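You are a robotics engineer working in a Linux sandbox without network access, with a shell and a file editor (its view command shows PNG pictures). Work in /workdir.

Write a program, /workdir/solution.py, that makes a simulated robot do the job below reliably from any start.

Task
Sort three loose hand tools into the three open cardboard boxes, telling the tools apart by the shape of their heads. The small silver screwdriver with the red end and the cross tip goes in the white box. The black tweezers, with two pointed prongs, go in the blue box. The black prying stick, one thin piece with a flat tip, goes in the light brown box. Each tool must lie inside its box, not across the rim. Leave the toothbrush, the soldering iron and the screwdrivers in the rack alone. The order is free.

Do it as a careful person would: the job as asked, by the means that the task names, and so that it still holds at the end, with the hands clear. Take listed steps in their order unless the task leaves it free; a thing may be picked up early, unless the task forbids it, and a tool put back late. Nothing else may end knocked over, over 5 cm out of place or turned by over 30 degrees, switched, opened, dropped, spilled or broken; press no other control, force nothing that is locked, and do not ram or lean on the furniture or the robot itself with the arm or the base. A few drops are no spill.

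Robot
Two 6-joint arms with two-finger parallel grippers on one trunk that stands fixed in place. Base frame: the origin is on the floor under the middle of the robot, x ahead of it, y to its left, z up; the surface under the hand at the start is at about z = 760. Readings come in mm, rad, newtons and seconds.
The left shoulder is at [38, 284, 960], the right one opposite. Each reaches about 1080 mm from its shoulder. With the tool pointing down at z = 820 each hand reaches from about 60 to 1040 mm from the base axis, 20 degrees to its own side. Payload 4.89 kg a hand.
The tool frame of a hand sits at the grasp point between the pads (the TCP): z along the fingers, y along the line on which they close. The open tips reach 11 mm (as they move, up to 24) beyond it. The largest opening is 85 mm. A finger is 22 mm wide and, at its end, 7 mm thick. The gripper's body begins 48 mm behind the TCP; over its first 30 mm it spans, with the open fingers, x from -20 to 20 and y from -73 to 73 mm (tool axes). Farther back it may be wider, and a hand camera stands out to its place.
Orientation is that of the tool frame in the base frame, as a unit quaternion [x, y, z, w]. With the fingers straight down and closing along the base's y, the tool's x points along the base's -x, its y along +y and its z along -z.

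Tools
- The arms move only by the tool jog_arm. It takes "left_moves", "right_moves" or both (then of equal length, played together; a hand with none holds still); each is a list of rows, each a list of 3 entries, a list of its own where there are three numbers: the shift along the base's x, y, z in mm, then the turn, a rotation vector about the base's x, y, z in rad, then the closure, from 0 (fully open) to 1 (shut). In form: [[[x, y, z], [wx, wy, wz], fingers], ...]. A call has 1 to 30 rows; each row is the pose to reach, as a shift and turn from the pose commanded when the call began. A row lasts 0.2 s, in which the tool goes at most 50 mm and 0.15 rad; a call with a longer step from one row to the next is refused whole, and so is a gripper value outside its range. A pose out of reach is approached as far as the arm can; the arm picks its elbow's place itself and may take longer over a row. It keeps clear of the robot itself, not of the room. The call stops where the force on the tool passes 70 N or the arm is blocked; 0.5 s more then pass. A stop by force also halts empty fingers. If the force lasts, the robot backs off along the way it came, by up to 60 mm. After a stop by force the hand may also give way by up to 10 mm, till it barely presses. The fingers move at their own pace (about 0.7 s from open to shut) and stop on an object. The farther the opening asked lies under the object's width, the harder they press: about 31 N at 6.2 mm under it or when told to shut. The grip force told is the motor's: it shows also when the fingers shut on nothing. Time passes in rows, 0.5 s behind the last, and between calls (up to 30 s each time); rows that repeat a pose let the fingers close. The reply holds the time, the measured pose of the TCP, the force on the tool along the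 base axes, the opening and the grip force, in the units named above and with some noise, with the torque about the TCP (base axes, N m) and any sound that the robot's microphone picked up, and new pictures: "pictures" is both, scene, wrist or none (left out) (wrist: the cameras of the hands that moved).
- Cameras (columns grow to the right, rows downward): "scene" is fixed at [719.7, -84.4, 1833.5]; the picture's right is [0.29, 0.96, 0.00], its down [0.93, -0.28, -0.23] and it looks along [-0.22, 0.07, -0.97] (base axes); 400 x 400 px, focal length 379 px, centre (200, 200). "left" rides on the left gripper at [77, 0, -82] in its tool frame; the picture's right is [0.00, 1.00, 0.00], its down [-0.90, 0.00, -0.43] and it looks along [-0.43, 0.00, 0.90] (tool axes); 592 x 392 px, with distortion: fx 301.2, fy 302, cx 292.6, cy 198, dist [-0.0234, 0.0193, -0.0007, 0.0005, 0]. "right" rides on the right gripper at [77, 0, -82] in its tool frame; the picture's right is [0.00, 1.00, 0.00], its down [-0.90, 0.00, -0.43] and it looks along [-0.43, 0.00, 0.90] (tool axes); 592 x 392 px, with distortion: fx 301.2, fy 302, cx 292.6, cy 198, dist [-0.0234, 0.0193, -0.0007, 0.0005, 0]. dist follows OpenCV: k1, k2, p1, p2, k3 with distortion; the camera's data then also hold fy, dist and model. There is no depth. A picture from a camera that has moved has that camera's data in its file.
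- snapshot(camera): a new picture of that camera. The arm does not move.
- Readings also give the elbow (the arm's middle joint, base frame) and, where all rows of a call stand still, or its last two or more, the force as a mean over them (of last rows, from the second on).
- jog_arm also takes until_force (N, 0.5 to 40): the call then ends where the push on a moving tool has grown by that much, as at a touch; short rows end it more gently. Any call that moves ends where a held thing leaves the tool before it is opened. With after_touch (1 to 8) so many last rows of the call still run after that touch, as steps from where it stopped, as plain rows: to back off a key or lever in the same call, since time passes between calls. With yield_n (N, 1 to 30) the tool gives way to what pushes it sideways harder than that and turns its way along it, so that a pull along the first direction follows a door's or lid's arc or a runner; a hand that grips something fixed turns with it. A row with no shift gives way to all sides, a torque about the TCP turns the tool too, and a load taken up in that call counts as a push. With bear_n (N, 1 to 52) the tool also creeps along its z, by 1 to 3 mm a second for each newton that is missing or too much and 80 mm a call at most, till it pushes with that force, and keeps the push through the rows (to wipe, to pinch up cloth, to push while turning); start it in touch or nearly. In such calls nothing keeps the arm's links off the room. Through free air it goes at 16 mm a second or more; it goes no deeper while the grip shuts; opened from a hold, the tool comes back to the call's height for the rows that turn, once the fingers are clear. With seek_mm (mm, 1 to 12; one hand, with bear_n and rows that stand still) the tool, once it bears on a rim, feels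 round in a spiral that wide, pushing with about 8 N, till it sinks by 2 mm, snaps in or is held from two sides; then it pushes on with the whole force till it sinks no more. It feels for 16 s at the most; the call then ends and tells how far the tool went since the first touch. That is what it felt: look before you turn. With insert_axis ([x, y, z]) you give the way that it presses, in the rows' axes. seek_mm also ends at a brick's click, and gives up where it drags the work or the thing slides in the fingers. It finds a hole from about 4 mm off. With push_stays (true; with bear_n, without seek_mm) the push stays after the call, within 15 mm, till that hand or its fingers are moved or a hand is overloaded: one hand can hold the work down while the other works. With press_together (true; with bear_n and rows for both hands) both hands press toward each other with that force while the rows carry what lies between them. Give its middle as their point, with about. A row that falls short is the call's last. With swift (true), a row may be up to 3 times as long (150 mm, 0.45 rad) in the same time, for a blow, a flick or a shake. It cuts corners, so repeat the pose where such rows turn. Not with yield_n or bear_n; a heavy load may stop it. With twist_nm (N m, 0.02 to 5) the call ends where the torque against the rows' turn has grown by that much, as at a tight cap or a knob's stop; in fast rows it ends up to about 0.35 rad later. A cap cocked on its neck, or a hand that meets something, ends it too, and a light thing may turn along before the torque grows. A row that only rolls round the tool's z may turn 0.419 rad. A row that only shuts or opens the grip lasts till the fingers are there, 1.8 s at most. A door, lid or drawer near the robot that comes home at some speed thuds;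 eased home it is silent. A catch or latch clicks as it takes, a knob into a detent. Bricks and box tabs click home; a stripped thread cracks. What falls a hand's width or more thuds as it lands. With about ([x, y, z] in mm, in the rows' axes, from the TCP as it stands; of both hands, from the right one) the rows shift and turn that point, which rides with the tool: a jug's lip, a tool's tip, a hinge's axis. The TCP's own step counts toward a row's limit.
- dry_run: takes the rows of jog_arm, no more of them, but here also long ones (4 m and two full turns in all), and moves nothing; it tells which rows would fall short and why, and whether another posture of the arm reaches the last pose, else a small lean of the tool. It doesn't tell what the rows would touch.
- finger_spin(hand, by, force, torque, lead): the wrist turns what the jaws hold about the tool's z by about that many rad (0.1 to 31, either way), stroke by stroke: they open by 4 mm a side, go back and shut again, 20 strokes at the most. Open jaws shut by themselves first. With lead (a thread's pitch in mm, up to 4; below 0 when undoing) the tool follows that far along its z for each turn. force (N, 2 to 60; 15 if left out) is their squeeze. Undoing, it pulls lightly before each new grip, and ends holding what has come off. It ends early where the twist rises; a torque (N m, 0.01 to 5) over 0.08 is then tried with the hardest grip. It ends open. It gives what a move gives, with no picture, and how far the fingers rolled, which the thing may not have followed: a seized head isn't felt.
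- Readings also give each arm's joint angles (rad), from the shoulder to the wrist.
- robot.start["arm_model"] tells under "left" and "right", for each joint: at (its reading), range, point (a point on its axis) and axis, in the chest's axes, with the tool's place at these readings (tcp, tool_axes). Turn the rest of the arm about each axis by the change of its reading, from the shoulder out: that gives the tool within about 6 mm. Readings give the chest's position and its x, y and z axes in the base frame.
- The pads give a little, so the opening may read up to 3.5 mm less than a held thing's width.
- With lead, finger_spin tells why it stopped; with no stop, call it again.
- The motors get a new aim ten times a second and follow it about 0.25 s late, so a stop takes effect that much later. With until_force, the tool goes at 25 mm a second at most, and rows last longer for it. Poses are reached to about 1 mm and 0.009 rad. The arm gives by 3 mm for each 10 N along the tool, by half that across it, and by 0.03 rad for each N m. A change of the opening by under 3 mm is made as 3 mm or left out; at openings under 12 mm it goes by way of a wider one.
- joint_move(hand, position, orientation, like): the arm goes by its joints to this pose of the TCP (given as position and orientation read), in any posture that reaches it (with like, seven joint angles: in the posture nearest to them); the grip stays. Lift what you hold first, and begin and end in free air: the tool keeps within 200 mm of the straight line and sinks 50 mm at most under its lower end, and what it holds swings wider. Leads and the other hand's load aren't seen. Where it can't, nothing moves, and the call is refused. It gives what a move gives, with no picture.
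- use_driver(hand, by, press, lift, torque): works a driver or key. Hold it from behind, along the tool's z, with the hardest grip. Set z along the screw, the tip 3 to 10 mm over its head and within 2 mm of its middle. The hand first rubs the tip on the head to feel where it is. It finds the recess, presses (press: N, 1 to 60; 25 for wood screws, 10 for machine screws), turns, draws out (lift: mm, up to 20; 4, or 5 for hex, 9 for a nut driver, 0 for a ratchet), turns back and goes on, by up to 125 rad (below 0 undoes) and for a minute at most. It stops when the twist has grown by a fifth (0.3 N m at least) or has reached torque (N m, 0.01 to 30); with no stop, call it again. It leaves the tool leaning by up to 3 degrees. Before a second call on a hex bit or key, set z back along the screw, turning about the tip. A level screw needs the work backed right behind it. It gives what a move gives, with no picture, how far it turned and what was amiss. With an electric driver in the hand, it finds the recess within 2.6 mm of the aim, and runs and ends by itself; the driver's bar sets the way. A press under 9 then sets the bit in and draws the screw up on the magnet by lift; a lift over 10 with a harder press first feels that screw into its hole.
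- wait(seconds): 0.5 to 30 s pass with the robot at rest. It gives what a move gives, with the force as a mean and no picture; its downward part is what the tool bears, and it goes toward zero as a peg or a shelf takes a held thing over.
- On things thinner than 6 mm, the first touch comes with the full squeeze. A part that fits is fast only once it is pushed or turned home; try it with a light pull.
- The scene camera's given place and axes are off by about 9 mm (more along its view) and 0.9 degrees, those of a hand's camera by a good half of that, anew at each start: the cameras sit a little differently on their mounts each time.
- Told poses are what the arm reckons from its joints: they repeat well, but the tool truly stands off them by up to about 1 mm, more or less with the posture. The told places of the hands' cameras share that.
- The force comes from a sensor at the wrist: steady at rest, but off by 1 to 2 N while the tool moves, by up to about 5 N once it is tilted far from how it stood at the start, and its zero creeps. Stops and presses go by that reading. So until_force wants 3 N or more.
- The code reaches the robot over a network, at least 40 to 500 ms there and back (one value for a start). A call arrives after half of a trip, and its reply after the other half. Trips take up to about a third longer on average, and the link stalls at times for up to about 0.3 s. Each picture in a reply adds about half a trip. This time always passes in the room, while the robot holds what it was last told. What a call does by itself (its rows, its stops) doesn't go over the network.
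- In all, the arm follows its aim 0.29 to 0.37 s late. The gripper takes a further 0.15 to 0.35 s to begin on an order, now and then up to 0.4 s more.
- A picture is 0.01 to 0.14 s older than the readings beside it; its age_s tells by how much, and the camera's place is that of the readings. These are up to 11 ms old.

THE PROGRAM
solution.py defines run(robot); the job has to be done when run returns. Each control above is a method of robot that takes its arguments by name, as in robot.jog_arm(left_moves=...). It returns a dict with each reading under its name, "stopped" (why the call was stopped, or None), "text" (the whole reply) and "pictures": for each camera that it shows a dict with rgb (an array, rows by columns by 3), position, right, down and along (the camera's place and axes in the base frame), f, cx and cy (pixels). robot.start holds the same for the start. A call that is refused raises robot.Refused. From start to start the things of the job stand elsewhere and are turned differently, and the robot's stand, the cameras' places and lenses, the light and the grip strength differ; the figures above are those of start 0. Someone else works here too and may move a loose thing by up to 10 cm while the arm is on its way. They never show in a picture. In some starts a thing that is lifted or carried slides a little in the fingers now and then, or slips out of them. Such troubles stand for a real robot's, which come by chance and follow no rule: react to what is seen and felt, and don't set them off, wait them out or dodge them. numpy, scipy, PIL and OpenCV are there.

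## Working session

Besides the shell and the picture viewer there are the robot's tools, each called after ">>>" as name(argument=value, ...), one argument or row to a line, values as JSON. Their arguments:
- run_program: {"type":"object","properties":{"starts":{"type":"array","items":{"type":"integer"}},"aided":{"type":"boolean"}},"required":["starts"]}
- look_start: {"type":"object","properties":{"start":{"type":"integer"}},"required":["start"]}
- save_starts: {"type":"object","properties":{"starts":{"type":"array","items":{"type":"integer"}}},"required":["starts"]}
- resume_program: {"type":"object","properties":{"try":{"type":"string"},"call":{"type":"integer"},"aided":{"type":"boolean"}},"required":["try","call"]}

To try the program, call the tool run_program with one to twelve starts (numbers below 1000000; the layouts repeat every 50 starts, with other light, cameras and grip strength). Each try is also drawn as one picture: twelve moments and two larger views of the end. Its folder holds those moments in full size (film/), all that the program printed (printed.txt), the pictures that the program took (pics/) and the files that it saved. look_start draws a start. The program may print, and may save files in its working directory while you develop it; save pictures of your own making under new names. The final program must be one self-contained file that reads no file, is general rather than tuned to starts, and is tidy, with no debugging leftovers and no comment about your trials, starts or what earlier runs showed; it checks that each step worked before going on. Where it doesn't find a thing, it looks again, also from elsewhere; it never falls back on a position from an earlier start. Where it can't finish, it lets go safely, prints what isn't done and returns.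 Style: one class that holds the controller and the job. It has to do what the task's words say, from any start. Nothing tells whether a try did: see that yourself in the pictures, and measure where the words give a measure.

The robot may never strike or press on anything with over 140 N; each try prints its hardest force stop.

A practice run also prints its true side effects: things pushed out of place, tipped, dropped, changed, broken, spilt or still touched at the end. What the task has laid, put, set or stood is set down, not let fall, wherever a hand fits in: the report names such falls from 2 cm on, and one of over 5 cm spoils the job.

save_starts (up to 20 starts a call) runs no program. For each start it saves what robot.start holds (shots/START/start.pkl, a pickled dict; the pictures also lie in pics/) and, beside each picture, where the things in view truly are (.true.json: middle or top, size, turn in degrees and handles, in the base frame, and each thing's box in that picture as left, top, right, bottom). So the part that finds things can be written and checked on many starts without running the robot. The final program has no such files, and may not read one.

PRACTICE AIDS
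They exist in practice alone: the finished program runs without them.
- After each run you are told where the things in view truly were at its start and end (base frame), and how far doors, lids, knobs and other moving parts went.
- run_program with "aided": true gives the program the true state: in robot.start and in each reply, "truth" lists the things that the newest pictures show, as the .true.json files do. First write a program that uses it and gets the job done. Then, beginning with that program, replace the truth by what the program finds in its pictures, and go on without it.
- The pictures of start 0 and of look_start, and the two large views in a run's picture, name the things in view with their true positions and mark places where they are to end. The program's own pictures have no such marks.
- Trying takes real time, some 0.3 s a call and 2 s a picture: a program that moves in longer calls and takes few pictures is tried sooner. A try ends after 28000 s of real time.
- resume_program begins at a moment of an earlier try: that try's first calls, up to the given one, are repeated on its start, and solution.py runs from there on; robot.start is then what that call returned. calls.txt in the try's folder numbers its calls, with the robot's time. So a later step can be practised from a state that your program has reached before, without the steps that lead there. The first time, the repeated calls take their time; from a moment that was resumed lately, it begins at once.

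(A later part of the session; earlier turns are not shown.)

View /workdir/dev/m104.png

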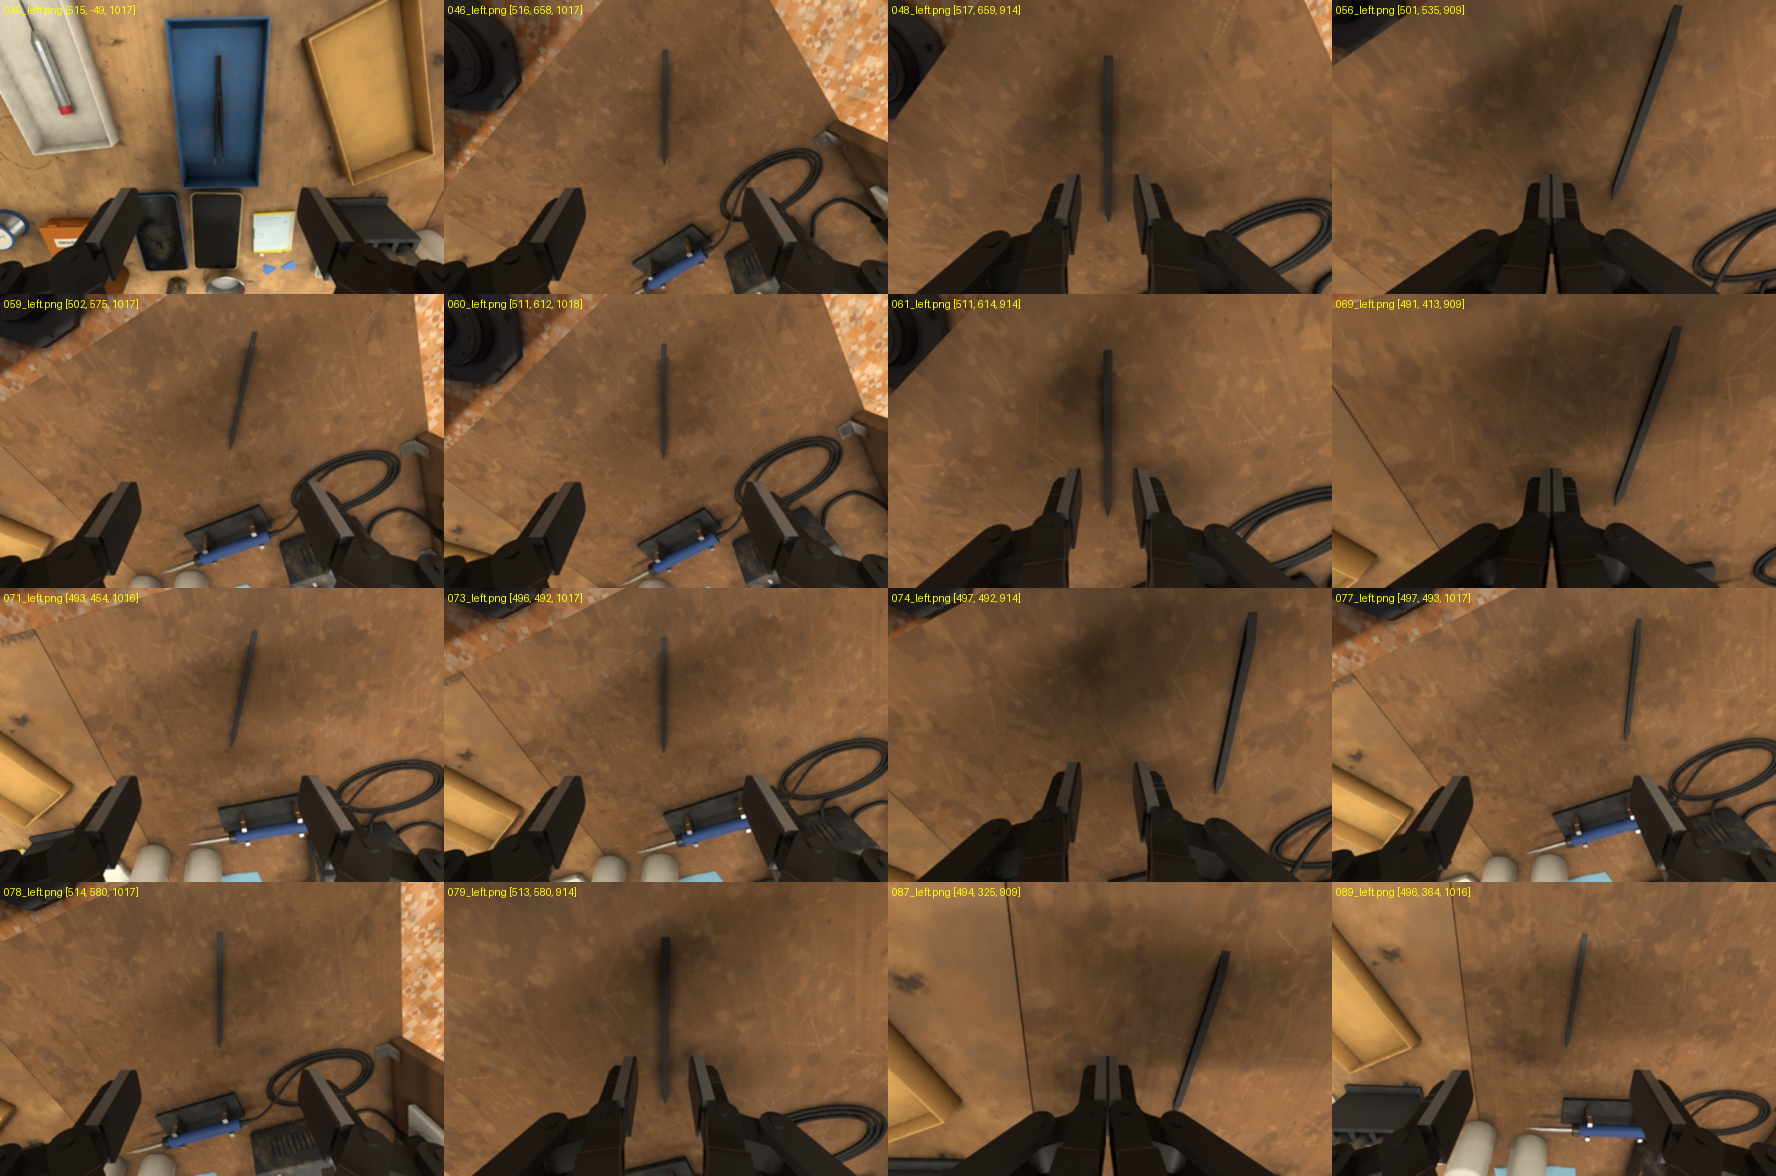

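>>> run_program(
  starts=[100,102,103,105,106,108,109,110,111,117,118,119],
)

```text
start 100: the program ran to its end; ended at 134 s after 50 calls; force stops 0; side effects: none; picture: runs/018_start100/film.png
truly, at the start (base frame, mm): cross screwdriver middle [624.0, -392.0, 766.0], turned 90.0 degrees; display box middle [633.0, -264.0, 772.0], turned 46.0 degrees; tweezers middle [625.0, 409.0, 763.0], turned 144.0 degrees; back glass box middle [640.0, -100.0, 772.0], turned -180.0 degrees; nylon spudger middle [539.0, 261.0, 762.0], turned 55.0 degrees; glass guard box middle [602.0, 28.0, 772.0], turned -176.0 degrees; three-wing screwdriver middle [797.0, 122.0, 822.0], turned 90.0 degrees; flat screwdriver middle [797.0, 98.0, 822.0], turned 90.0 degrees; star screwdriver middle [797.0, 74.0, 822.0], turned 90.0 degrees; bottle cap middle [860.0, 215.0, 872.0], turned 30.0 degrees; tweezers leg middle [630.0, 411.0, 763.0], turned to -0.0 degrees (shut 0.0, open 5.0); screwdriver rack middle [795.0, 85.0, 794.0], turned 90.0 degrees; bottle cap middle [890.0, 295.0, 892.0], turned 30.0 degrees; alcohol refill bottle middle [860.0, 215.0, 817.0], turned 30.0 degrees; bit case lid middle [831.0, -315.0, 780.0], turned to -0.0 degrees (shut 0.0, open 110.0); bit case middle [830.0, -315.0, 769.0], turned 90.0 degrees
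truly, at the end (base frame, mm): cross screwdriver middle [630.0, -267.0, 770.0], turned 135.0 degrees; display box middle [633.0, -264.0, 772.0], turned 46.0 degrees; tweezers middle [641.0, -101.0, 767.0], turned -179.0 degrees; back glass box middle [640.0, -100.0, 772.0], turned 180.0 degrees; nylon spudger middle [604.0, 30.0, 766.0], turned 4.0 degrees; glass guard box middle [602.0, 28.0, 772.0], turned -176.0 degrees; soldering iron middle [805.0, 383.0, 798.0], turned 90.0 degrees; bottle cap middle [890.0, 295.0, 892.0], turned 30.0 degrees; solder reel middle [810.0, -420.0, 774.0], turned 110.0 degrees; iron rest middle [805.0, 410.0, 781.0], turned 90.0 degrees; bottle cap middle [860.0, 215.0, 872.0], turned 30.0 degrees; bit case lid middle [831.0, -315.0, 780.0], turned to -0.0 degrees (shut 0.0, open 110.0); bit case middle [830.0, -315.0, 769.0], turned 90.0 degrees; distilled water bottle middle [890.0, 295.0, 827.0], turned 30.0 degrees; three-wing screwdriver middle [797.0, 122.0, 822.0], turned 90.0 degrees; tweezers leg middle [643.0, -96.0, 767.0], turned to -0.0 degrees (shut 0.0, open 5.0)
truly, parts that move: tweezers leg turns from 0 (shut) to 5 (open) degrees: -0 at the start, -0 to 5.1 on the way, -0 at the end; bit case lid turns from 0 (shut) to 110 (open) degrees: -0 at the start, -0 to -0 on the way, -0 at the end; soldering dial turns from 0 (shut) to 180 (open) degrees: 0 at the start, 0 to 0 on the way, 0 at the end
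Done: the screwdriver in the white box
Done: the tweezers in the blue box
Done: the stick in the brown box

start 102: the program ran to its end; ended at 146 s after 51 calls; force stops 0; side effects: none; picture: runs/018_start102/film.png
truly, at the start (base frame, mm): cross screwdriver middle [624.0, -342.0, 766.0], turned 90.0 degrees; display box middle [640.0, -200.0, 772.0], turned -180.0 degrees; tweezers middle [555.0, 327.0, 763.0], turned -130.0 degrees; back glass box middle [640.0, -50.0, 772.0], turned -180.0 degrees; nylon spudger middle [665.0, 435.0, 762.0], turned -174.0 degrees; glass guard box middle [599.0, 118.0, 772.0], turned 80.0 degrees; bottle cap middle [860.0, 265.0, 872.0], turned 30.0 degrees; bottle cap middle [890.0, 345.0, 892.0], turned 30.0 degrees; three-wing screwdriver middle [797.0, 172.0, 822.0], turned 90.0 degrees; flat screwdriver middle [797.0, 148.0, 822.0], turned 90.0 degrees; star screwdriver middle [797.0, 124.0, 822.0], turned 90.0 degrees; alcohol refill bottle middle [860.0, 265.0, 817.0], turned 30.0 degrees; distilled water bottle middle [890.0, 345.0, 827.0], turned 30.0 degrees; screwdriver rack middle [795.0, 135.0, 794.0], turned 90.0 degrees; soldering iron middle [805.0, 433.0, 798.0], turned 90.0 degrees; tweezers leg middle [553.0, 332.0, 763.0], turned to -0.0 degrees (shut 0.0, open 5.0)
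truly, at the end (base frame, mm): cross screwdriver middle [634.0, -198.0, 770.0], turned 88.0 degrees; display box middle [640.0, -200.0, 772.0], turned 180.0 degrees; tweezers middle [641.0, -51.0, 767.0], turned 180.0 degrees; back glass box middle [640.0, -49.0, 772.0], turned -180.0 degrees; nylon spudger middle [601.0, 121.0, 766.0], turned -100.0 degrees; glass guard box middle [599.0, 118.0, 772.0], turned 80.0 degrees; soldering iron middle [805.0, 433.0, 798.0], turned 90.0 degrees; bottle cap middle [890.0, 345.0, 892.0], turned 30.0 degrees; bottle cap middle [860.0, 265.0, 872.0], turned 30.0 degrees; solder reel middle [810.0, -370.0, 774.0], turned 110.0 degrees; iron rest middle [805.0, 460.0, 781.0], turned 90.0 degrees; three-wing screwdriver middle [797.0, 172.0, 822.0], turned 90.0 degrees; flat screwdriver middle [797.0, 148.0, 822.0], turned 90.0 degrees; bit case lid middle [831.0, -265.0, 780.0], turned to -0.0 degrees (shut 0.0, open 110.0); distilled water bottle middle [890.0, 345.0, 827.0], turned 30.0 degrees; alcohol refill bottle middle [860.0, 265.0, 817.0], turned 30.0 degrees
truly, parts that move: tweezers leg turns from 0 (shut) to 5 (open) degrees: -0 at the start, -0 to 5.1 on the way, -0 at the end; bit case lid turns from 0 (shut) to 110 (open) degrees: -0 at the start, -0 to -0 on the way, -0 at the end
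Done: the screwdriver in the white box
Done: the tweezers in the blue box
Done: the stick in the brown box

start 103: the program ran to its end; ended at 149 s after 52 calls; force stops 0; side effects: none; picture: runs/018_start103/film.png
truly, at the start (base frame, mm): cross screwdriver middle [674.0, -292.0, 766.0], turned 90.0 degrees; display box middle [642.0, -154.0, 772.0], turned 120.0 degrees; tweezers middle [670.0, 467.0, 763.0], turned -61.0 degrees; back glass box middle [674.0, 21.0, 772.0], turned -4.0 degrees; nylon spudger middle [674.0, 334.0, 762.0], turned 163.0 degrees; glass guard box middle [690.0, 150.0, 772.0], turned -180.0 degrees; bottle cap middle [910.0, 315.0, 872.0], turned 30.0 degrees; bottle cap middle [940.0, 395.0, 892.0], turned 30.0 degrees; three-wing screwdriver middle [847.0, 222.0, 822.0], turned 90.0 degrees; flat screwdriver middle [847.0, 198.0, 822.0], turned 90.0 degrees; tweezers leg middle [665.0, 467.0, 763.0], turned to -0.0 degrees (shut 0.0, open 5.0); alcohol refill bottle middle [910.0, 315.0, 817.0], turned 30.0 degrees; star screwdriver middle [847.0, 174.0, 822.0], turned 90.0 degrees; soldering iron middle [855.0, 483.0, 798.0], turned 90.0 degrees; distilled water bottle middle [940.0, 395.0, 827.0], turned 30.0 degrees; screwdriver rack middle [845.0, 185.0, 794.0], turned 90.0 degrees
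truly, at the end (base frame, mm): cross screwdriver middle [703.0, -144.0, 770.0], turned 23.0 degrees; display box middle [706.0, -151.0, 772.0], turned 113.0 degrees; tweezers middle [683.0, 20.0, 767.0], turned -4.0 degrees; back glass box middle [674.0, 20.0, 772.0], turned -4.0 degrees; nylon spudger middle [695.0, 147.0, 766.0], turned -180.0 degrees; glass guard box middle [690.0, 150.0, 772.0], turned -180.0 degrees; bottle cap middle [910.0, 315.0, 872.0], turned 30.0 degrees; three-wing screwdriver middle [847.0, 222.0, 822.0], turned 90.0 degrees; soldering iron middle [855.0, 483.0, 798.0], turned 90.0 degrees; bottle cap middle [940.0, 395.0, 892.0], turned 30.0 degrees; flat screwdriver middle [847.0, 198.0, 822.0], turned 90.0 degrees; solder reel middle [860.0, -320.0, 774.0], turned 110.0 degrees; star screwdriver middle [847.0, 174.0, 822.0], turned 90.0 degrees; iron rest middle [855.0, 510.0, 781.0], turned 90.0 degrees
truly, parts that move: tweezers leg turns from 0 (shut) to 5 (open) degrees: -0 at the start, -0 to 5.1 on the way, -0 at the end; bit case lid turns from 0 (shut) to 110 (open) degrees: -0 at the start, -0 to -0 on the way, -0 at the end
Done: the screwdriver in the white box
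Done: the tweezers in the blue box
Done: the stick in the brown box

start 105: the program ran to its end; ended at 138 s after 53 calls; force stops 0; side effects: none; picture: runs/018_start105/film.png
truly, at the start (base frame, mm): cross screwdriver middle [624.0, -292.0, 766.0], turned 90.0 degrees; display box middle [587.0, -169.0, 772.0], turned -137.0 degrees; tweezers middle [682.0, 502.0, 763.0], turned -174.0 degrees; back glass box middle [628.0, 11.0, 772.0], turned -6.0 degrees; nylon spudger middle [606.0, 378.0, 762.0], turned -73.0 degrees; glass guard box middle [597.0, 182.0, 772.0], turned 8.0 degrees; bottle cap middle [890.0, 395.0, 892.0], turned 30.0 degrees; bottle cap middle [860.0, 315.0, 872.0], turned 30.0 degrees; tweezers leg middle [683.0, 507.0, 763.0], turned to -0.0 degrees (shut 0.0, open 5.0); soldering iron middle [805.0, 483.0, 798.0], turned 90.0 degrees; iron rest middle [805.0, 510.0, 781.0], turned 90.0 degrees; distilled water bottle middle [890.0, 395.0, 827.0], turned 30.0 degrees; three-wing screwdriver middle [797.0, 222.0, 822.0], turned 90.0 degrees; alcohol refill bottle middle [860.0, 315.0, 817.0], turned 30.0 degrees; flat screwdriver middle [797.0, 198.0, 822.0], turned 90.0 degrees; star screwdriver middle [797.0, 174.0, 822.0], turned 90.0 degrees
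truly, at the end (base frame, mm): cross screwdriver middle [580.0, -175.0, 770.0], turned 132.0 degrees; display box middle [587.0, -169.0, 772.0], turned -137.0 degrees; tweezers middle [630.0, 9.0, 767.0], turned 175.0 degrees; back glass box middle [628.0, 11.0, 772.0], turned -6.0 degrees; nylon spudger middle [597.0, 181.0, 766.0], turned 7.0 degrees; glass guard box middle [597.0, 182.0, 772.0], turned 8.0 degrees; bottle cap middle [860.0, 315.0, 872.0], turned 30.0 degrees; bottle cap middle [890.0, 395.0, 892.0], turned 30.0 degrees; three-wing screwdriver middle [797.0, 222.0, 822.0], turned 90.0 degrees; soldering iron middle [805.0, 483.0, 798.0], turned 90.0 degrees; flat screwdriver middle [797.0, 198.0, 822.0], turned 90.0 degrees; solder reel middle [810.0, -320.0, 774.0], turned 110.0 degrees; star screwdriver middle [797.0, 174.0, 822.0], turned 90.0 degrees; iron rest middle [805.0, 510.0, 781.0], turned 90.0 degrees; alcohol refill bottle middle [860.0, 315.0, 817.0], turned 30.0 degrees; distilled water bottle middle [890.0, 395.0, 827.0], turned 30.0 degrees
truly, parts that move: tweezers leg turns from 0 (shut) to 5 (open) degrees: -0 at the start, -0 to 5.1 on the way, -0 at the end; bit case lid turns from 0 (shut) to 110 (open) degrees: -0 at the start, -0 to -0 on the way, -0 at the end; soldering dial turns from 0 (shut) to 180 (open) degrees: 0 at the start, 0 to 0 on the way, 0 at the end
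Done: the screwdriver in the white box
Done: the tweezers in the blue box
Done: the stick in the brown box

start 106: the program ran to its end; ended at 141 s after 54 calls; force stops 0; side effects: none; picture: runs/018_start106/film.png
truly, at the start (base frame, mm): cross screwdriver middle [624.0, -392.0, 766.0], turned 90.0 degrees; display box middle [611.0, -235.0, 772.0], turned 2.0 degrees; tweezers middle [580.0, 229.0, 763.0], turned -25.0 degrees; back glass box middle [640.0, -100.0, 772.0], turned -180.0 degrees; nylon spudger middle [716.0, 544.0, 762.0], turned 86.0 degrees; glass guard box middle [593.0, 73.0, 772.0], turned -150.0 degrees; bottle cap middle [860.0, 215.0, 872.0], turned 30.0 degrees; bottle cap middle [890.0, 295.0, 892.0], turned 30.0 degrees; three-wing screwdriver middle [797.0, 122.0, 822.0], turned 90.0 degrees; tweezers leg middle [576.0, 226.0, 763.0], turned to -0.0 degrees (shut 0.0, open 5.0); flat screwdriver middle [797.0, 98.0, 822.0], turned 90.0 degrees; alcohol refill bottle middle [860.0, 215.0, 817.0], turned 30.0 degrees; star screwdriver middle [797.0, 74.0, 822.0], turned 90.0 degrees; soldering iron middle [805.0, 383.0, 798.0], turned 90.0 degrees; distilled water bottle middle [890.0, 295.0, 827.0], turned 30.0 degrees; screwdriver rack middle [795.0, 85.0, 794.0], turned 90.0 degrees
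truly, at the end (base frame, mm): cross screwdriver middle [603.0, -234.0, 770.0], turned 90.0 degrees; display box middle [611.0, -235.0, 772.0], turned 2.0 degrees; tweezers middle [641.0, -98.0, 767.0], turned 0.0 degrees; back glass box middle [640.0, -99.0, 772.0], turned 180.0 degrees; nylon spudger middle [593.0, 74.0, 766.0], turned 29.0 degrees; glass guard box middle [593.0, 73.0, 772.0], turned -150.0 degrees; soldering iron middle [805.0, 383.0, 798.0], turned 90.0 degrees; bottle cap middle [890.0, 295.0, 892.0], turned 30.0 degrees; solder reel middle [810.0, -420.0, 774.0], turned 110.0 degrees; iron rest middle [805.0, 410.0, 781.0], turned 90.0 degrees; bottle cap middle [860.0, 215.0, 872.0], turned 30.0 degrees; bit case lid middle [831.0, -315.0, 780.0], turned to -0.0 degrees (shut 0.0, open 110.0); bit case middle [830.0, -315.0, 769.0], turned 90.0 degrees; soldering dial middle [897.0, 501.0, 844.0], turned to 0.0 degrees (shut 0.0, open 180.0); distilled water bottle middle [890.0, 295.0, 827.0], turned 30.0 degrees; tweezers leg middle [639.0, -103.0, 767.0], turned to -0.0 degrees (shut 0.0, open 5.0)
truly, parts that move: tweezers leg turns from 0 (shut) to 5 (open) degrees: -0 at the start, -0 to 5.1 on the way, -0 at the end; bit case lid turns from 0 (shut) to 110 (open) degrees: -0 at the start, -0 to -0 on the way, -0 at the end; soldering dial turns from 0 (shut) to 180 (open) degrees: 0 at the start, 0 to 0 on the way, 0 at the end; bottle side slides from 0 (shut) to 5 (open) mm: -0 at the start, -0 to -0 on the way, -0 at the end
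Done: the screwdriver in the white box
Done: the tweezers in the blue box
Done: the stick in the brown box

start 108: the program ran to its end; ended at 150 s after 51 calls; force stops 0; side effects: none; picture: runs/018_start108/film.png
truly, at the start (base frame, mm): cross screwdriver middle [624.0, -342.0, 766.0], turned 90.0 degrees; display box middle [640.0, -200.0, 772.0], turned -180.0 degrees; tweezers middle [712.0, 302.0, 763.0], turned 109.0 degrees; back glass box middle [640.0, -50.0, 772.0], turned -180.0 degrees; nylon spudger middle [590.0, 360.0, 762.0], turned -93.0 degrees; glass guard box middle [648.0, 93.0, 772.0], turned -12.0 degrees; bit case lid middle [831.0, -265.0, 780.0], turned to -0.0 degrees (shut 0.0, open 110.0); solder reel middle [810.0, -370.0, 774.0], turned 110.0 degrees; three-wing screwdriver middle [797.0, 172.0, 822.0], turned 90.0 degrees; flat screwdriver middle [797.0, 148.0, 822.0], turned 90.0 degrees; bit case middle [830.0, -265.0, 769.0], turned 90.0 degrees; star screwdriver middle [797.0, 124.0, 822.0], turned 90.0 degrees; jar lid middle [925.0, -240.0, 832.0], turned 100.0 degrees; tweezers leg middle [717.0, 301.0, 763.0], turned to -0.0 degrees (shut 0.0, open 5.0); customer phone middle [835.0, -145.0, 764.0], turned 92.0 degrees; screwdriver rack middle [795.0, 135.0, 794.0], turned 90.0 degrees
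truly, at the end (base frame, mm): cross screwdriver middle [633.0, -201.0, 770.0], turned 88.0 degrees; display box middle [640.0, -200.0, 772.0], turned 180.0 degrees; tweezers middle [640.0, -57.0, 767.0], turned -179.0 degrees; back glass box middle [640.0, -53.0, 772.0], turned 180.0 degrees; nylon spudger middle [649.0, 91.0, 766.0], turned 169.0 degrees; glass guard box middle [648.0, 93.0, 772.0], turned -12.0 degrees; soldering iron middle [805.0, 433.0, 798.0], turned 90.0 degrees; bottle cap middle [890.0, 345.0, 892.0], turned 30.0 degrees; bottle cap middle [860.0, 265.0, 872.0], turned 30.0 degrees; solder reel middle [810.0, -370.0, 774.0], turned 110.0 degrees; iron rest middle [805.0, 460.0, 781.0], turned 90.0 degrees; three-wing screwdriver middle [797.0, 172.0, 822.0], turned 90.0 degrees; flat screwdriver middle [797.0, 148.0, 822.0], turned 90.0 degrees; bit case lid middle [831.0, -265.0, 780.0], turned to -0.0 degrees (shut 0.0, open 110.0); distilled water bottle middle [890.0, 345.0, 827.0], turned 30.0 degrees; alcohol refill bottle middle [860.0, 265.0, 817.0], turned 30.0 degrees
truly, parts that move: bit case lid turns from 0 (shut) to 110 (open) degrees: -0 at the start, -0 to -0 on the way, -0 at the end; tweezers leg turns from 0 (shut) to 5 (open) degrees: -0 at the start, -0 to 5.2 on the way, -0 at the end; bottle side slides from 0 (shut) to 5 (open) mm: -0 at the start, -0 to -0 on the way, -0 at the end
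Done: the screwdriver in the white box
Done: the tweezers in the blue box
Done: the stick in the brown box

start 109: the program ran to its end; ended at 176 s after 66 calls; force stops 0; side effects: none; picture: runs/018_start109/film.png
truly, at the start (base frame, mm): cross screwdriver middle [674.0, -342.0, 766.0], turned 90.0 degrees; display box middle [630.0, -174.0, 772.0], turned -177.0 degrees; tweezers middle [673.0, 310.0, 763.0], turned 10.0 degrees; back glass box middle [690.0, -50.0, 772.0], turned -180.0 degrees; nylon spudger middle [701.0, 245.0, 762.0], turned -1.0 degrees; glass guard box middle [683.0, 133.0, 772.0], turned -17.0 degrees; tweezers leg middle [671.0, 305.0, 763.0], turned to -0.0 degrees (shut 0.0, open 5.0); bit case lid middle [881.0, -265.0, 780.0], turned to -0.0 degrees (shut 0.0, open 110.0); bit case middle [880.0, -265.0, 769.0], turned 90.0 degrees; solder reel middle [860.0, -370.0, 774.0], turned 110.0 degrees; customer phone middle [885.0, -145.0, 764.0], turned 92.0 degrees; three-wing screwdriver middle [847.0, 172.0, 822.0], turned 90.0 degrees; bottle cap middle [910.0, 265.0, 872.0], turned 30.0 degrees; jar lid middle [975.0, -240.0, 832.0], turned 100.0 degrees; flat screwdriver middle [847.0, 148.0, 822.0], turned 90.0 degrees; bottle cap middle [940.0, 345.0, 892.0], turned 30.0 degrees
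truly, at the end (base frame, mm): cross screwdriver middle [623.0, -173.0, 770.0], turned 92.0 degrees; display box middle [630.0, -174.0, 772.0], turned -177.0 degrees; tweezers middle [695.0, -46.0, 767.0], turned -1.0 degrees; back glass box middle [690.0, -50.0, 772.0], turned -180.0 degrees; nylon spudger middle [641.0, 112.0, 766.0], turned -15.0 degrees; glass guard box middle [642.0, 111.0, 772.0], turned -15.0 degrees; soldering iron middle [855.0, 433.0, 798.0], turned 90.0 degrees; bottle cap middle [940.0, 345.0, 892.0], turned 30.0 degrees; bottle cap middle [910.0, 265.0, 872.0], turned 30.0 degrees; solder reel middle [860.0, -370.0, 774.0], turned 110.0 degrees; iron rest middle [855.0, 460.0, 781.0], turned 90.0 degrees; three-wing screwdriver middle [847.0, 172.0, 822.0], turned 90.0 degrees
truly, parts that move: tweezers leg turns from 0 (shut) to 5 (open) degrees: -0 at the start, -0 to 5.2 on the way, -0 at the end; bit case lid turns from 0 (shut) to 110 (open) degrees: -0 at the start, -0 to -0 on the way, -0 at the end
Done: the screwdriver in the white box
Done: the tweezers in the blue box
Done: the stick in the brown box

start 110: the program ran to its end; ended at 153 s after 53 calls; force stops 0; side effects: none; picture: runs/018_start110/film.png
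truly, at the start (base frame, mm): cross screwdriver middle [674.0, -392.0, 766.0], turned 90.0 degrees; display box middle [690.0, -250.0, 772.0], turned -180.0 degrees; tweezers middle [766.0, 255.0, 763.0], turned -1.0 degrees; back glass box middle [690.0, -100.0, 772.0], turned -180.0 degrees; nylon spudger middle [621.0, 337.0, 762.0], turned 96.0 degrees; glass guard box middle [649.0, 93.0, 772.0], turned -94.0 degrees; bit case lid middle [882.0, -315.0, 780.0], turned to -0.0 degrees (shut 0.0, open 110.0); bit case middle [880.0, -315.0, 769.0], turned 90.0 degrees; solder reel middle [860.0, -420.0, 774.0], turned 110.0 degrees; customer phone middle [885.0, -195.0, 764.0], turned 92.0 degrees; jar lid middle [975.0, -290.0, 832.0], turned 100.0 degrees; tweezers leg middle [763.0, 251.0, 763.0], turned to -0.0 degrees (shut 0.0, open 5.0); bottle cap middle [910.0, 215.0, 872.0], turned 30.0 degrees; three-wing screwdriver middle [847.0, 122.0, 822.0], turned 90.0 degrees; bottle cap middle [940.0, 295.0, 892.0], turned 30.0 degrees; flat screwdriver middle [847.0, 98.0, 822.0], turned 90.0 degrees
truly, at the end (base frame, mm): cross screwdriver middle [682.0, -251.0, 770.0], turned 89.0 degrees; display box middle [690.0, -250.0, 772.0], turned -180.0 degrees; tweezers middle [690.0, -99.0, 767.0], turned 1.0 degrees; back glass box middle [690.0, -100.0, 772.0], turned 180.0 degrees; nylon spudger middle [650.0, 89.0, 766.0], turned 86.0 degrees; glass guard box middle [649.0, 93.0, 772.0], turned -94.0 degrees; soldering iron middle [855.0, 383.0, 798.0], turned 90.0 degrees; solder reel middle [860.0, -420.0, 774.0], turned 110.0 degrees; iron rest middle [855.0, 410.0, 781.0], turned 90.0 degrees; bottle cap middle [940.0, 295.0, 892.0], turned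 30.0 degrees; bottle cap middle [910.0, 215.0, 872.0], turned 30.0 degrees; bit case lid middle [882.0, -315.0, 780.0], turned to -0.0 degrees (shut 0.0, open 110.0); tweezers leg middle [688.0, -104.0, 767.0], turned to -0.0 degrees (shut 0.0, open 5.0)
truly, parts that move: bit case lid turns from 0 (shut) to 110 (open) degrees: -0 at the start, -0 to -0 on the way, -0 at the end; tweezers leg turns from 0 (shut) to 5 (open) degrees: -0 at the start, -0 to 5.1 on the way, -0 at the end; soldering dial turns from 0 (shut) to 180 (open) degrees: 0 at the start, 0 to 0 on the way, 0 at the end; bottle side slides from 0 (shut) to 5 (open) mm: -0 at the start, -0 to -0 on the way, -0 at the end
Done: the screwdriver in the white box
Done: the tweezers in the blue box
Done: the stick in the brown box

start 111: the program ran to its end; ended at 151 s after 52 calls; force stops 0; side effects: none; picture: runs/018_start111/film.png
truly, at the start (base frame, mm): cross screwdriver middle [674.0, -342.0, 766.0], turned 90.0 degrees; display box middle [721.0, -219.0, 772.0], turned 94.0 degrees; tweezers middle [751.0, 275.0, 763.0], turned 132.0 degrees; back glass box middle [690.0, -50.0, 772.0], turned -180.0 degrees; nylon spudger middle [633.0, 550.0, 762.0], turned -117.0 degrees; glass guard box middle [690.0, 100.0, 772.0], turned -180.0 degrees; tweezers leg middle [756.0, 276.0, 763.0], turned to -0.0 degrees (shut 0.0, open 5.0); three-wing screwdriver middle [847.0, 172.0, 822.0], turned 90.0 degrees; flat screwdriver middle [847.0, 148.0, 822.0], turned 90.0 degrees; star screwdriver middle [847.0, 124.0, 822.0], turned 90.0 degrees; screwdriver rack middle [845.0, 135.0, 794.0], turned 90.0 degrees; bottle cap middle [910.0, 265.0, 872.0], turned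 30.0 degrees
truly, at the end (base frame, mm): cross screwdriver middle [722.0, -214.0, 770.0], turned 0.0 degrees; display box middle [721.0, -219.0, 772.0], turned 94.0 degrees; tweezers middle [692.0, -51.0, 767.0], turned 179.0 degrees; back glass box middle [690.0, -50.0, 772.0], turned -180.0 degrees; nylon spudger middle [692.0, 100.0, 766.0], turned -179.0 degrees; glass guard box middle [690.0, 100.0, 772.0], turned 180.0 degrees; soldering iron middle [855.0, 433.0, 798.0], turned 90.0 degrees; bottle cap middle [940.0, 345.0, 892.0], turned 30.0 degrees; bottle cap middle [910.0, 265.0, 872.0], turned 30.0 degrees; solder reel middle [860.0, -370.0, 774.0], turned 110.0 degrees; iron rest middle [855.0, 460.0, 781.0], turned 90.0 degrees; three-wing screwdriver middle [847.0, 172.0, 822.0], turned 90.0 degrees
truly, parts that move: tweezers leg turns from 0 (shut) to 5 (open) degrees: -0 at the start, -0 to 5.2 on the way, -0 at the end; bit case lid turns from 0 (shut) to 110 (open) degrees: -0 at the start, -0 to -0 on the way, -0 at the end; soldering dial turns from 0 (shut) to 180 (open) degrees: 0 at the start, 0 to 0 on the way, 0 at the end
Done: the screwdriver in the white box
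Done: the tweezers in the blue box
Done: the stick in the brown box

start 117: the program ran to its end; ended at 169 s after 59 calls; force stops 0; side effects: none; picture: runs/018_start117/film.png
truly, at the start (base frame, mm): cross screwdriver middle [674.0, -392.0, 766.0], turned 90.0 degrees; display box middle [624.0, -222.0, 772.0], turned 174.0 degrees; tweezers middle [652.0, 402.0, 763.0], turned 41.0 degrees; back glass box middle [690.0, -100.0, 772.0], turned -180.0 degrees; nylon spudger middle [753.0, 415.0, 762.0], turned -86.0 degrees; glass guard box middle [698.0, 62.0, 772.0], turned 153.0 degrees; tweezers leg middle [653.0, 397.0, 763.0], turned to -0.0 degrees (shut 0.0, open 5.0); three-wing screwdriver middle [847.0, 122.0, 822.0], turned 90.0 degrees; flat screwdriver middle [847.0, 98.0, 822.0], turned 90.0 degrees; star screwdriver middle [847.0, 74.0, 822.0], turned 90.0 degrees; bottle cap middle [910.0, 215.0, 872.0], turned 30.0 degrees; bit case lid middle [881.0, -315.0, 780.0], turned to -0.0 degrees (shut 0.0, open 110.0)
truly, at the end (base frame, mm): cross screwdriver middle [616.0, -224.0, 770.0], turned 83.0 degrees; display box middle [624.0, -222.0, 772.0], turned 174.0 degrees; tweezers middle [694.0, -100.0, 767.0], turned 2.0 degrees; back glass box middle [690.0, -101.0, 772.0], turned -180.0 degrees; nylon spudger middle [696.0, 58.0, 766.0], turned -26.0 degrees; glass guard box middle [698.0, 62.0, 772.0], turned 153.0 degrees; soldering iron middle [855.0, 383.0, 798.0], turned 90.0 degrees; solder reel middle [860.0, -420.0, 774.0], turned 110.0 degrees; iron rest middle [855.0, 410.0, 781.0], turned 90.0 degrees; bottle cap middle [940.0, 295.0, 892.0], turned 30.0 degrees; bottle cap middle [910.0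, 215.0, 872.0], turned 30.0 degrees; bit case lid middle [881.0, -315.0, 780.0], turned to -0.0 degrees (shut 0.0, open 110.0); tweezers leg middle [692.0, -105.0, 767.0], turned to -0.0 degrees (shut 0.0, open 5.0)
truly, parts that move: tweezers leg turns from 0 (shut) to 5 (open) degrees: -0 at the start, -0 to 5.1 on the way, -0 at the end; bit case lid turns from 0 (shut) to 110 (open) degrees: -0 at the start, -0 to -0 on the way, -0 at the end; soldering dial turns from 0 (shut) to 180 (open) degrees: 0 at the start, 0 to 0 on the way, 0 at the end
Done: the screwdriver in the white box
Done: the tweezers in the blue box
Done: the stick in the brown box

start 118: the program ran to its end; ended at 149 s after 53 calls; force stops 0; side effects: none; picture: runs/018_start118/film.png
truly, at the start (base frame, mm): cross screwdriver middle [574.0, -392.0, 766.0], turned 90.0 degrees; display box middle [583.0, -271.0, 772.0], turned -152.0 degrees; tweezers middle [559.0, 127.0, 763.0], turned 0.0 degrees; back glass box middle [590.0, -100.0, 772.0], turned -180.0 degrees; nylon spudger middle [650.0, 496.0, 762.0], turned 101.0 degrees; glass guard box middle [590.0, 50.0, 772.0], turned -180.0 degrees; bit case lid middle [781.0, -315.0, 780.0], turned to -0.0 degrees (shut 0.0, open 110.0); bottle cap middle [810.0, 215.0, 872.0], turned 30.0 degrees; three-wing screwdriver middle [747.0, 122.0, 822.0], turned 90.0 degrees; bit case middle [780.0, -315.0, 769.0], turned 90.0 degrees; flat screwdriver middle [747.0, 98.0, 822.0], turned 90.0 degrees; jar lid middle [875.0, -290.0, 832.0], turned 100.0 degrees; customer phone middle [785.0, -195.0, 764.0], turned 92.0 degrees; bottle cap middle [840.0, 295.0, 892.0], turned 30.0 degrees; star screwdriver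 middle [747.0, 74.0, 822.0], turned 90.0 degrees; solder reel middle [760.0, -420.0, 774.0], turned 110.0 degrees
truly, at the end (base frame, mm): cross screwdriver middle [578.0, -275.0, 770.0], turned 116.0 degrees; display box middle [583.0, -271.0, 772.0], turned -152.0 degrees; tweezers middle [592.0, -99.0, 767.0], turned -1.0 degrees; back glass box middle [590.0, -98.0, 772.0], turned -180.0 degrees; nylon spudger middle [594.0, 49.0, 766.0], turned -180.0 degrees; glass guard box middle [590.0, 50.0, 772.0], turned -180.0 degrees; soldering iron middle [755.0, 383.0, 798.0], turned 90.0 degrees; bottle cap middle [840.0, 295.0, 892.0], turned 30.0 degrees; solder reel middle [760.0, -420.0, 774.0], turned 110.0 degrees; iron rest middle [755.0, 410.0, 781.0], turned 90.0 degrees; bottle cap middle [810.0, 215.0, 872.0], turned 30.0 degrees; bit case lid middle [781.0, -315.0, 780.0], turned to -0.0 degrees (shut 0.0, open 110.0); soldering dial middle [847.0, 501.0, 844.0], turned to 0.0 degrees (shut 0.0, open 180.0); bit case middle [780.0, -315.0, 769.0], turned 90.0 degrees; distilled water bottle middle [840.0, 295.0, 827.0], turned 30.0 degrees; three-wing screwdriver middle [747.0, 122.0, 822.0], turned 90.0 degrees
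truly, parts that move: bit case lid turns from 0 (shut) to 110 (open) degrees: -0 at the start, -0 to -0 on the way, -0 at the end; tweezers leg turns from 0 (shut) to 5 (open) degrees: -0 at the start, -0 to 5.2 on the way, -0 at the end; soldering dial turns from 0 (shut) to 180 (open) degrees: 0 at the start, 0 to 0 on the way, 0 at the end
Done: the screwdriver in the white box
Done: the tweezers in the blue box
Done: the stick in the brown box

start 119: the program ran to its end; ended at 146 s after 53 calls; force stops 0; side effects: none; picture: runs/018_start119/film.png
truly, at the start (base frame, mm): cross screwdriver middle [624.0, -392.0, 766.0], turned 90.0 degrees; display box middle [640.0, -250.0, 772.0], turned -180.0 degrees; tweezers middle [583.0, 252.0, 763.0], turned 109.0 degrees; back glass box middle [640.0, -136.0, 772.0], turned -1.0 degrees; nylon spudger middle [731.0, 164.0, 762.0], turned 177.0 degrees; glass guard box middle [640.0, 50.0, 772.0], turned -180.0 degrees; tweezers leg middle [588.0, 251.0, 763.0], turned to -0.0 degrees (shut 0.0, open 5.0); bit case lid middle [831.0, -315.0, 780.0], turned to -0.0 degrees (shut 0.0, open 110.0); bit case middle [830.0, -315.0, 769.0], turned 90.0 degrees; three-wing screwdriver middle [797.0, 122.0, 822.0], turned 90.0 degrees; solder reel middle [810.0, -420.0, 774.0], turned 110.0 degrees; flat screwdriver middle [797.0, 98.0, 822.0], turned 90.0 degrees; customer phone middle [835.0, -195.0, 764.0], turned 92.0 degrees; jar lid middle [925.0, -290.0, 832.0], turned 100.0 degrees; star screwdriver middle [797.0, 74.0, 822.0], turned 90.0 degrees; bottle cap middle [860.0, 215.0, 872.0], turned 30.0 degrees
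truly, at the end (base frame, mm): cross screwdriver middle [634.0, -247.0, 770.0], turned 88.0 degrees; display box middle [640.0, -250.0, 772.0], turned -180.0 degrees; tweezers middle [642.0, -137.0, 767.0], turned 178.0 degrees; back glass box middle [640.0, -136.0, 772.0], turned -1.0 degrees; nylon spudger middle [644.0, 51.0, 766.0], turned 180.0 degrees; glass guard box middle [640.0, 50.0, 772.0], turned 180.0 degrees; soldering iron middle [805.0, 383.0, 798.0], turned 90.0 degrees; solder reel middle [810.0, -420.0, 774.0], turned 110.0 degrees; iron rest middle [805.0, 410.0, 781.0], turned 90.0 degrees; bit case lid middle [831.0, -315.0, 780.0], turned to -0.0 degrees (shut 0.0, open 110.0); tweezers leg middle [644.0, -132.0, 767.0], turned to -0.0 degrees (shut 0.0, open 5.0); bit case middle [830.0, -315.0, 769.0], turned 90.0 degrees; three-wing screwdriver middle [797.0, 122.0, 822.0], turned 90.0 degrees; alcohol refill bottle middle [860.0, 215.0, 817.0], turned 30.0 degrees
truly, parts that move: tweezers leg turns from 0 (shut) to 5 (open) degrees: -0 at the start, -0 to 5.2 on the way, -0 at the end; bit case lid turns from 0 (shut) to 110 (open) degrees: -0 at the start, -0 to -0 on the way, -0 at the end; soldering dial turns from 0 (shut) to 180 (open) degrees: 0 at the start, 0 to 0 on the way, 0 at the end; bottle side slides from 0 (shut) to 5 (open) mm: -0 at the start, -0 to -0 on the way, -0 at the end
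Done: the screwdriver in the white box
Done: the tweezers in the blue box
Done: the stick in the brown box
```

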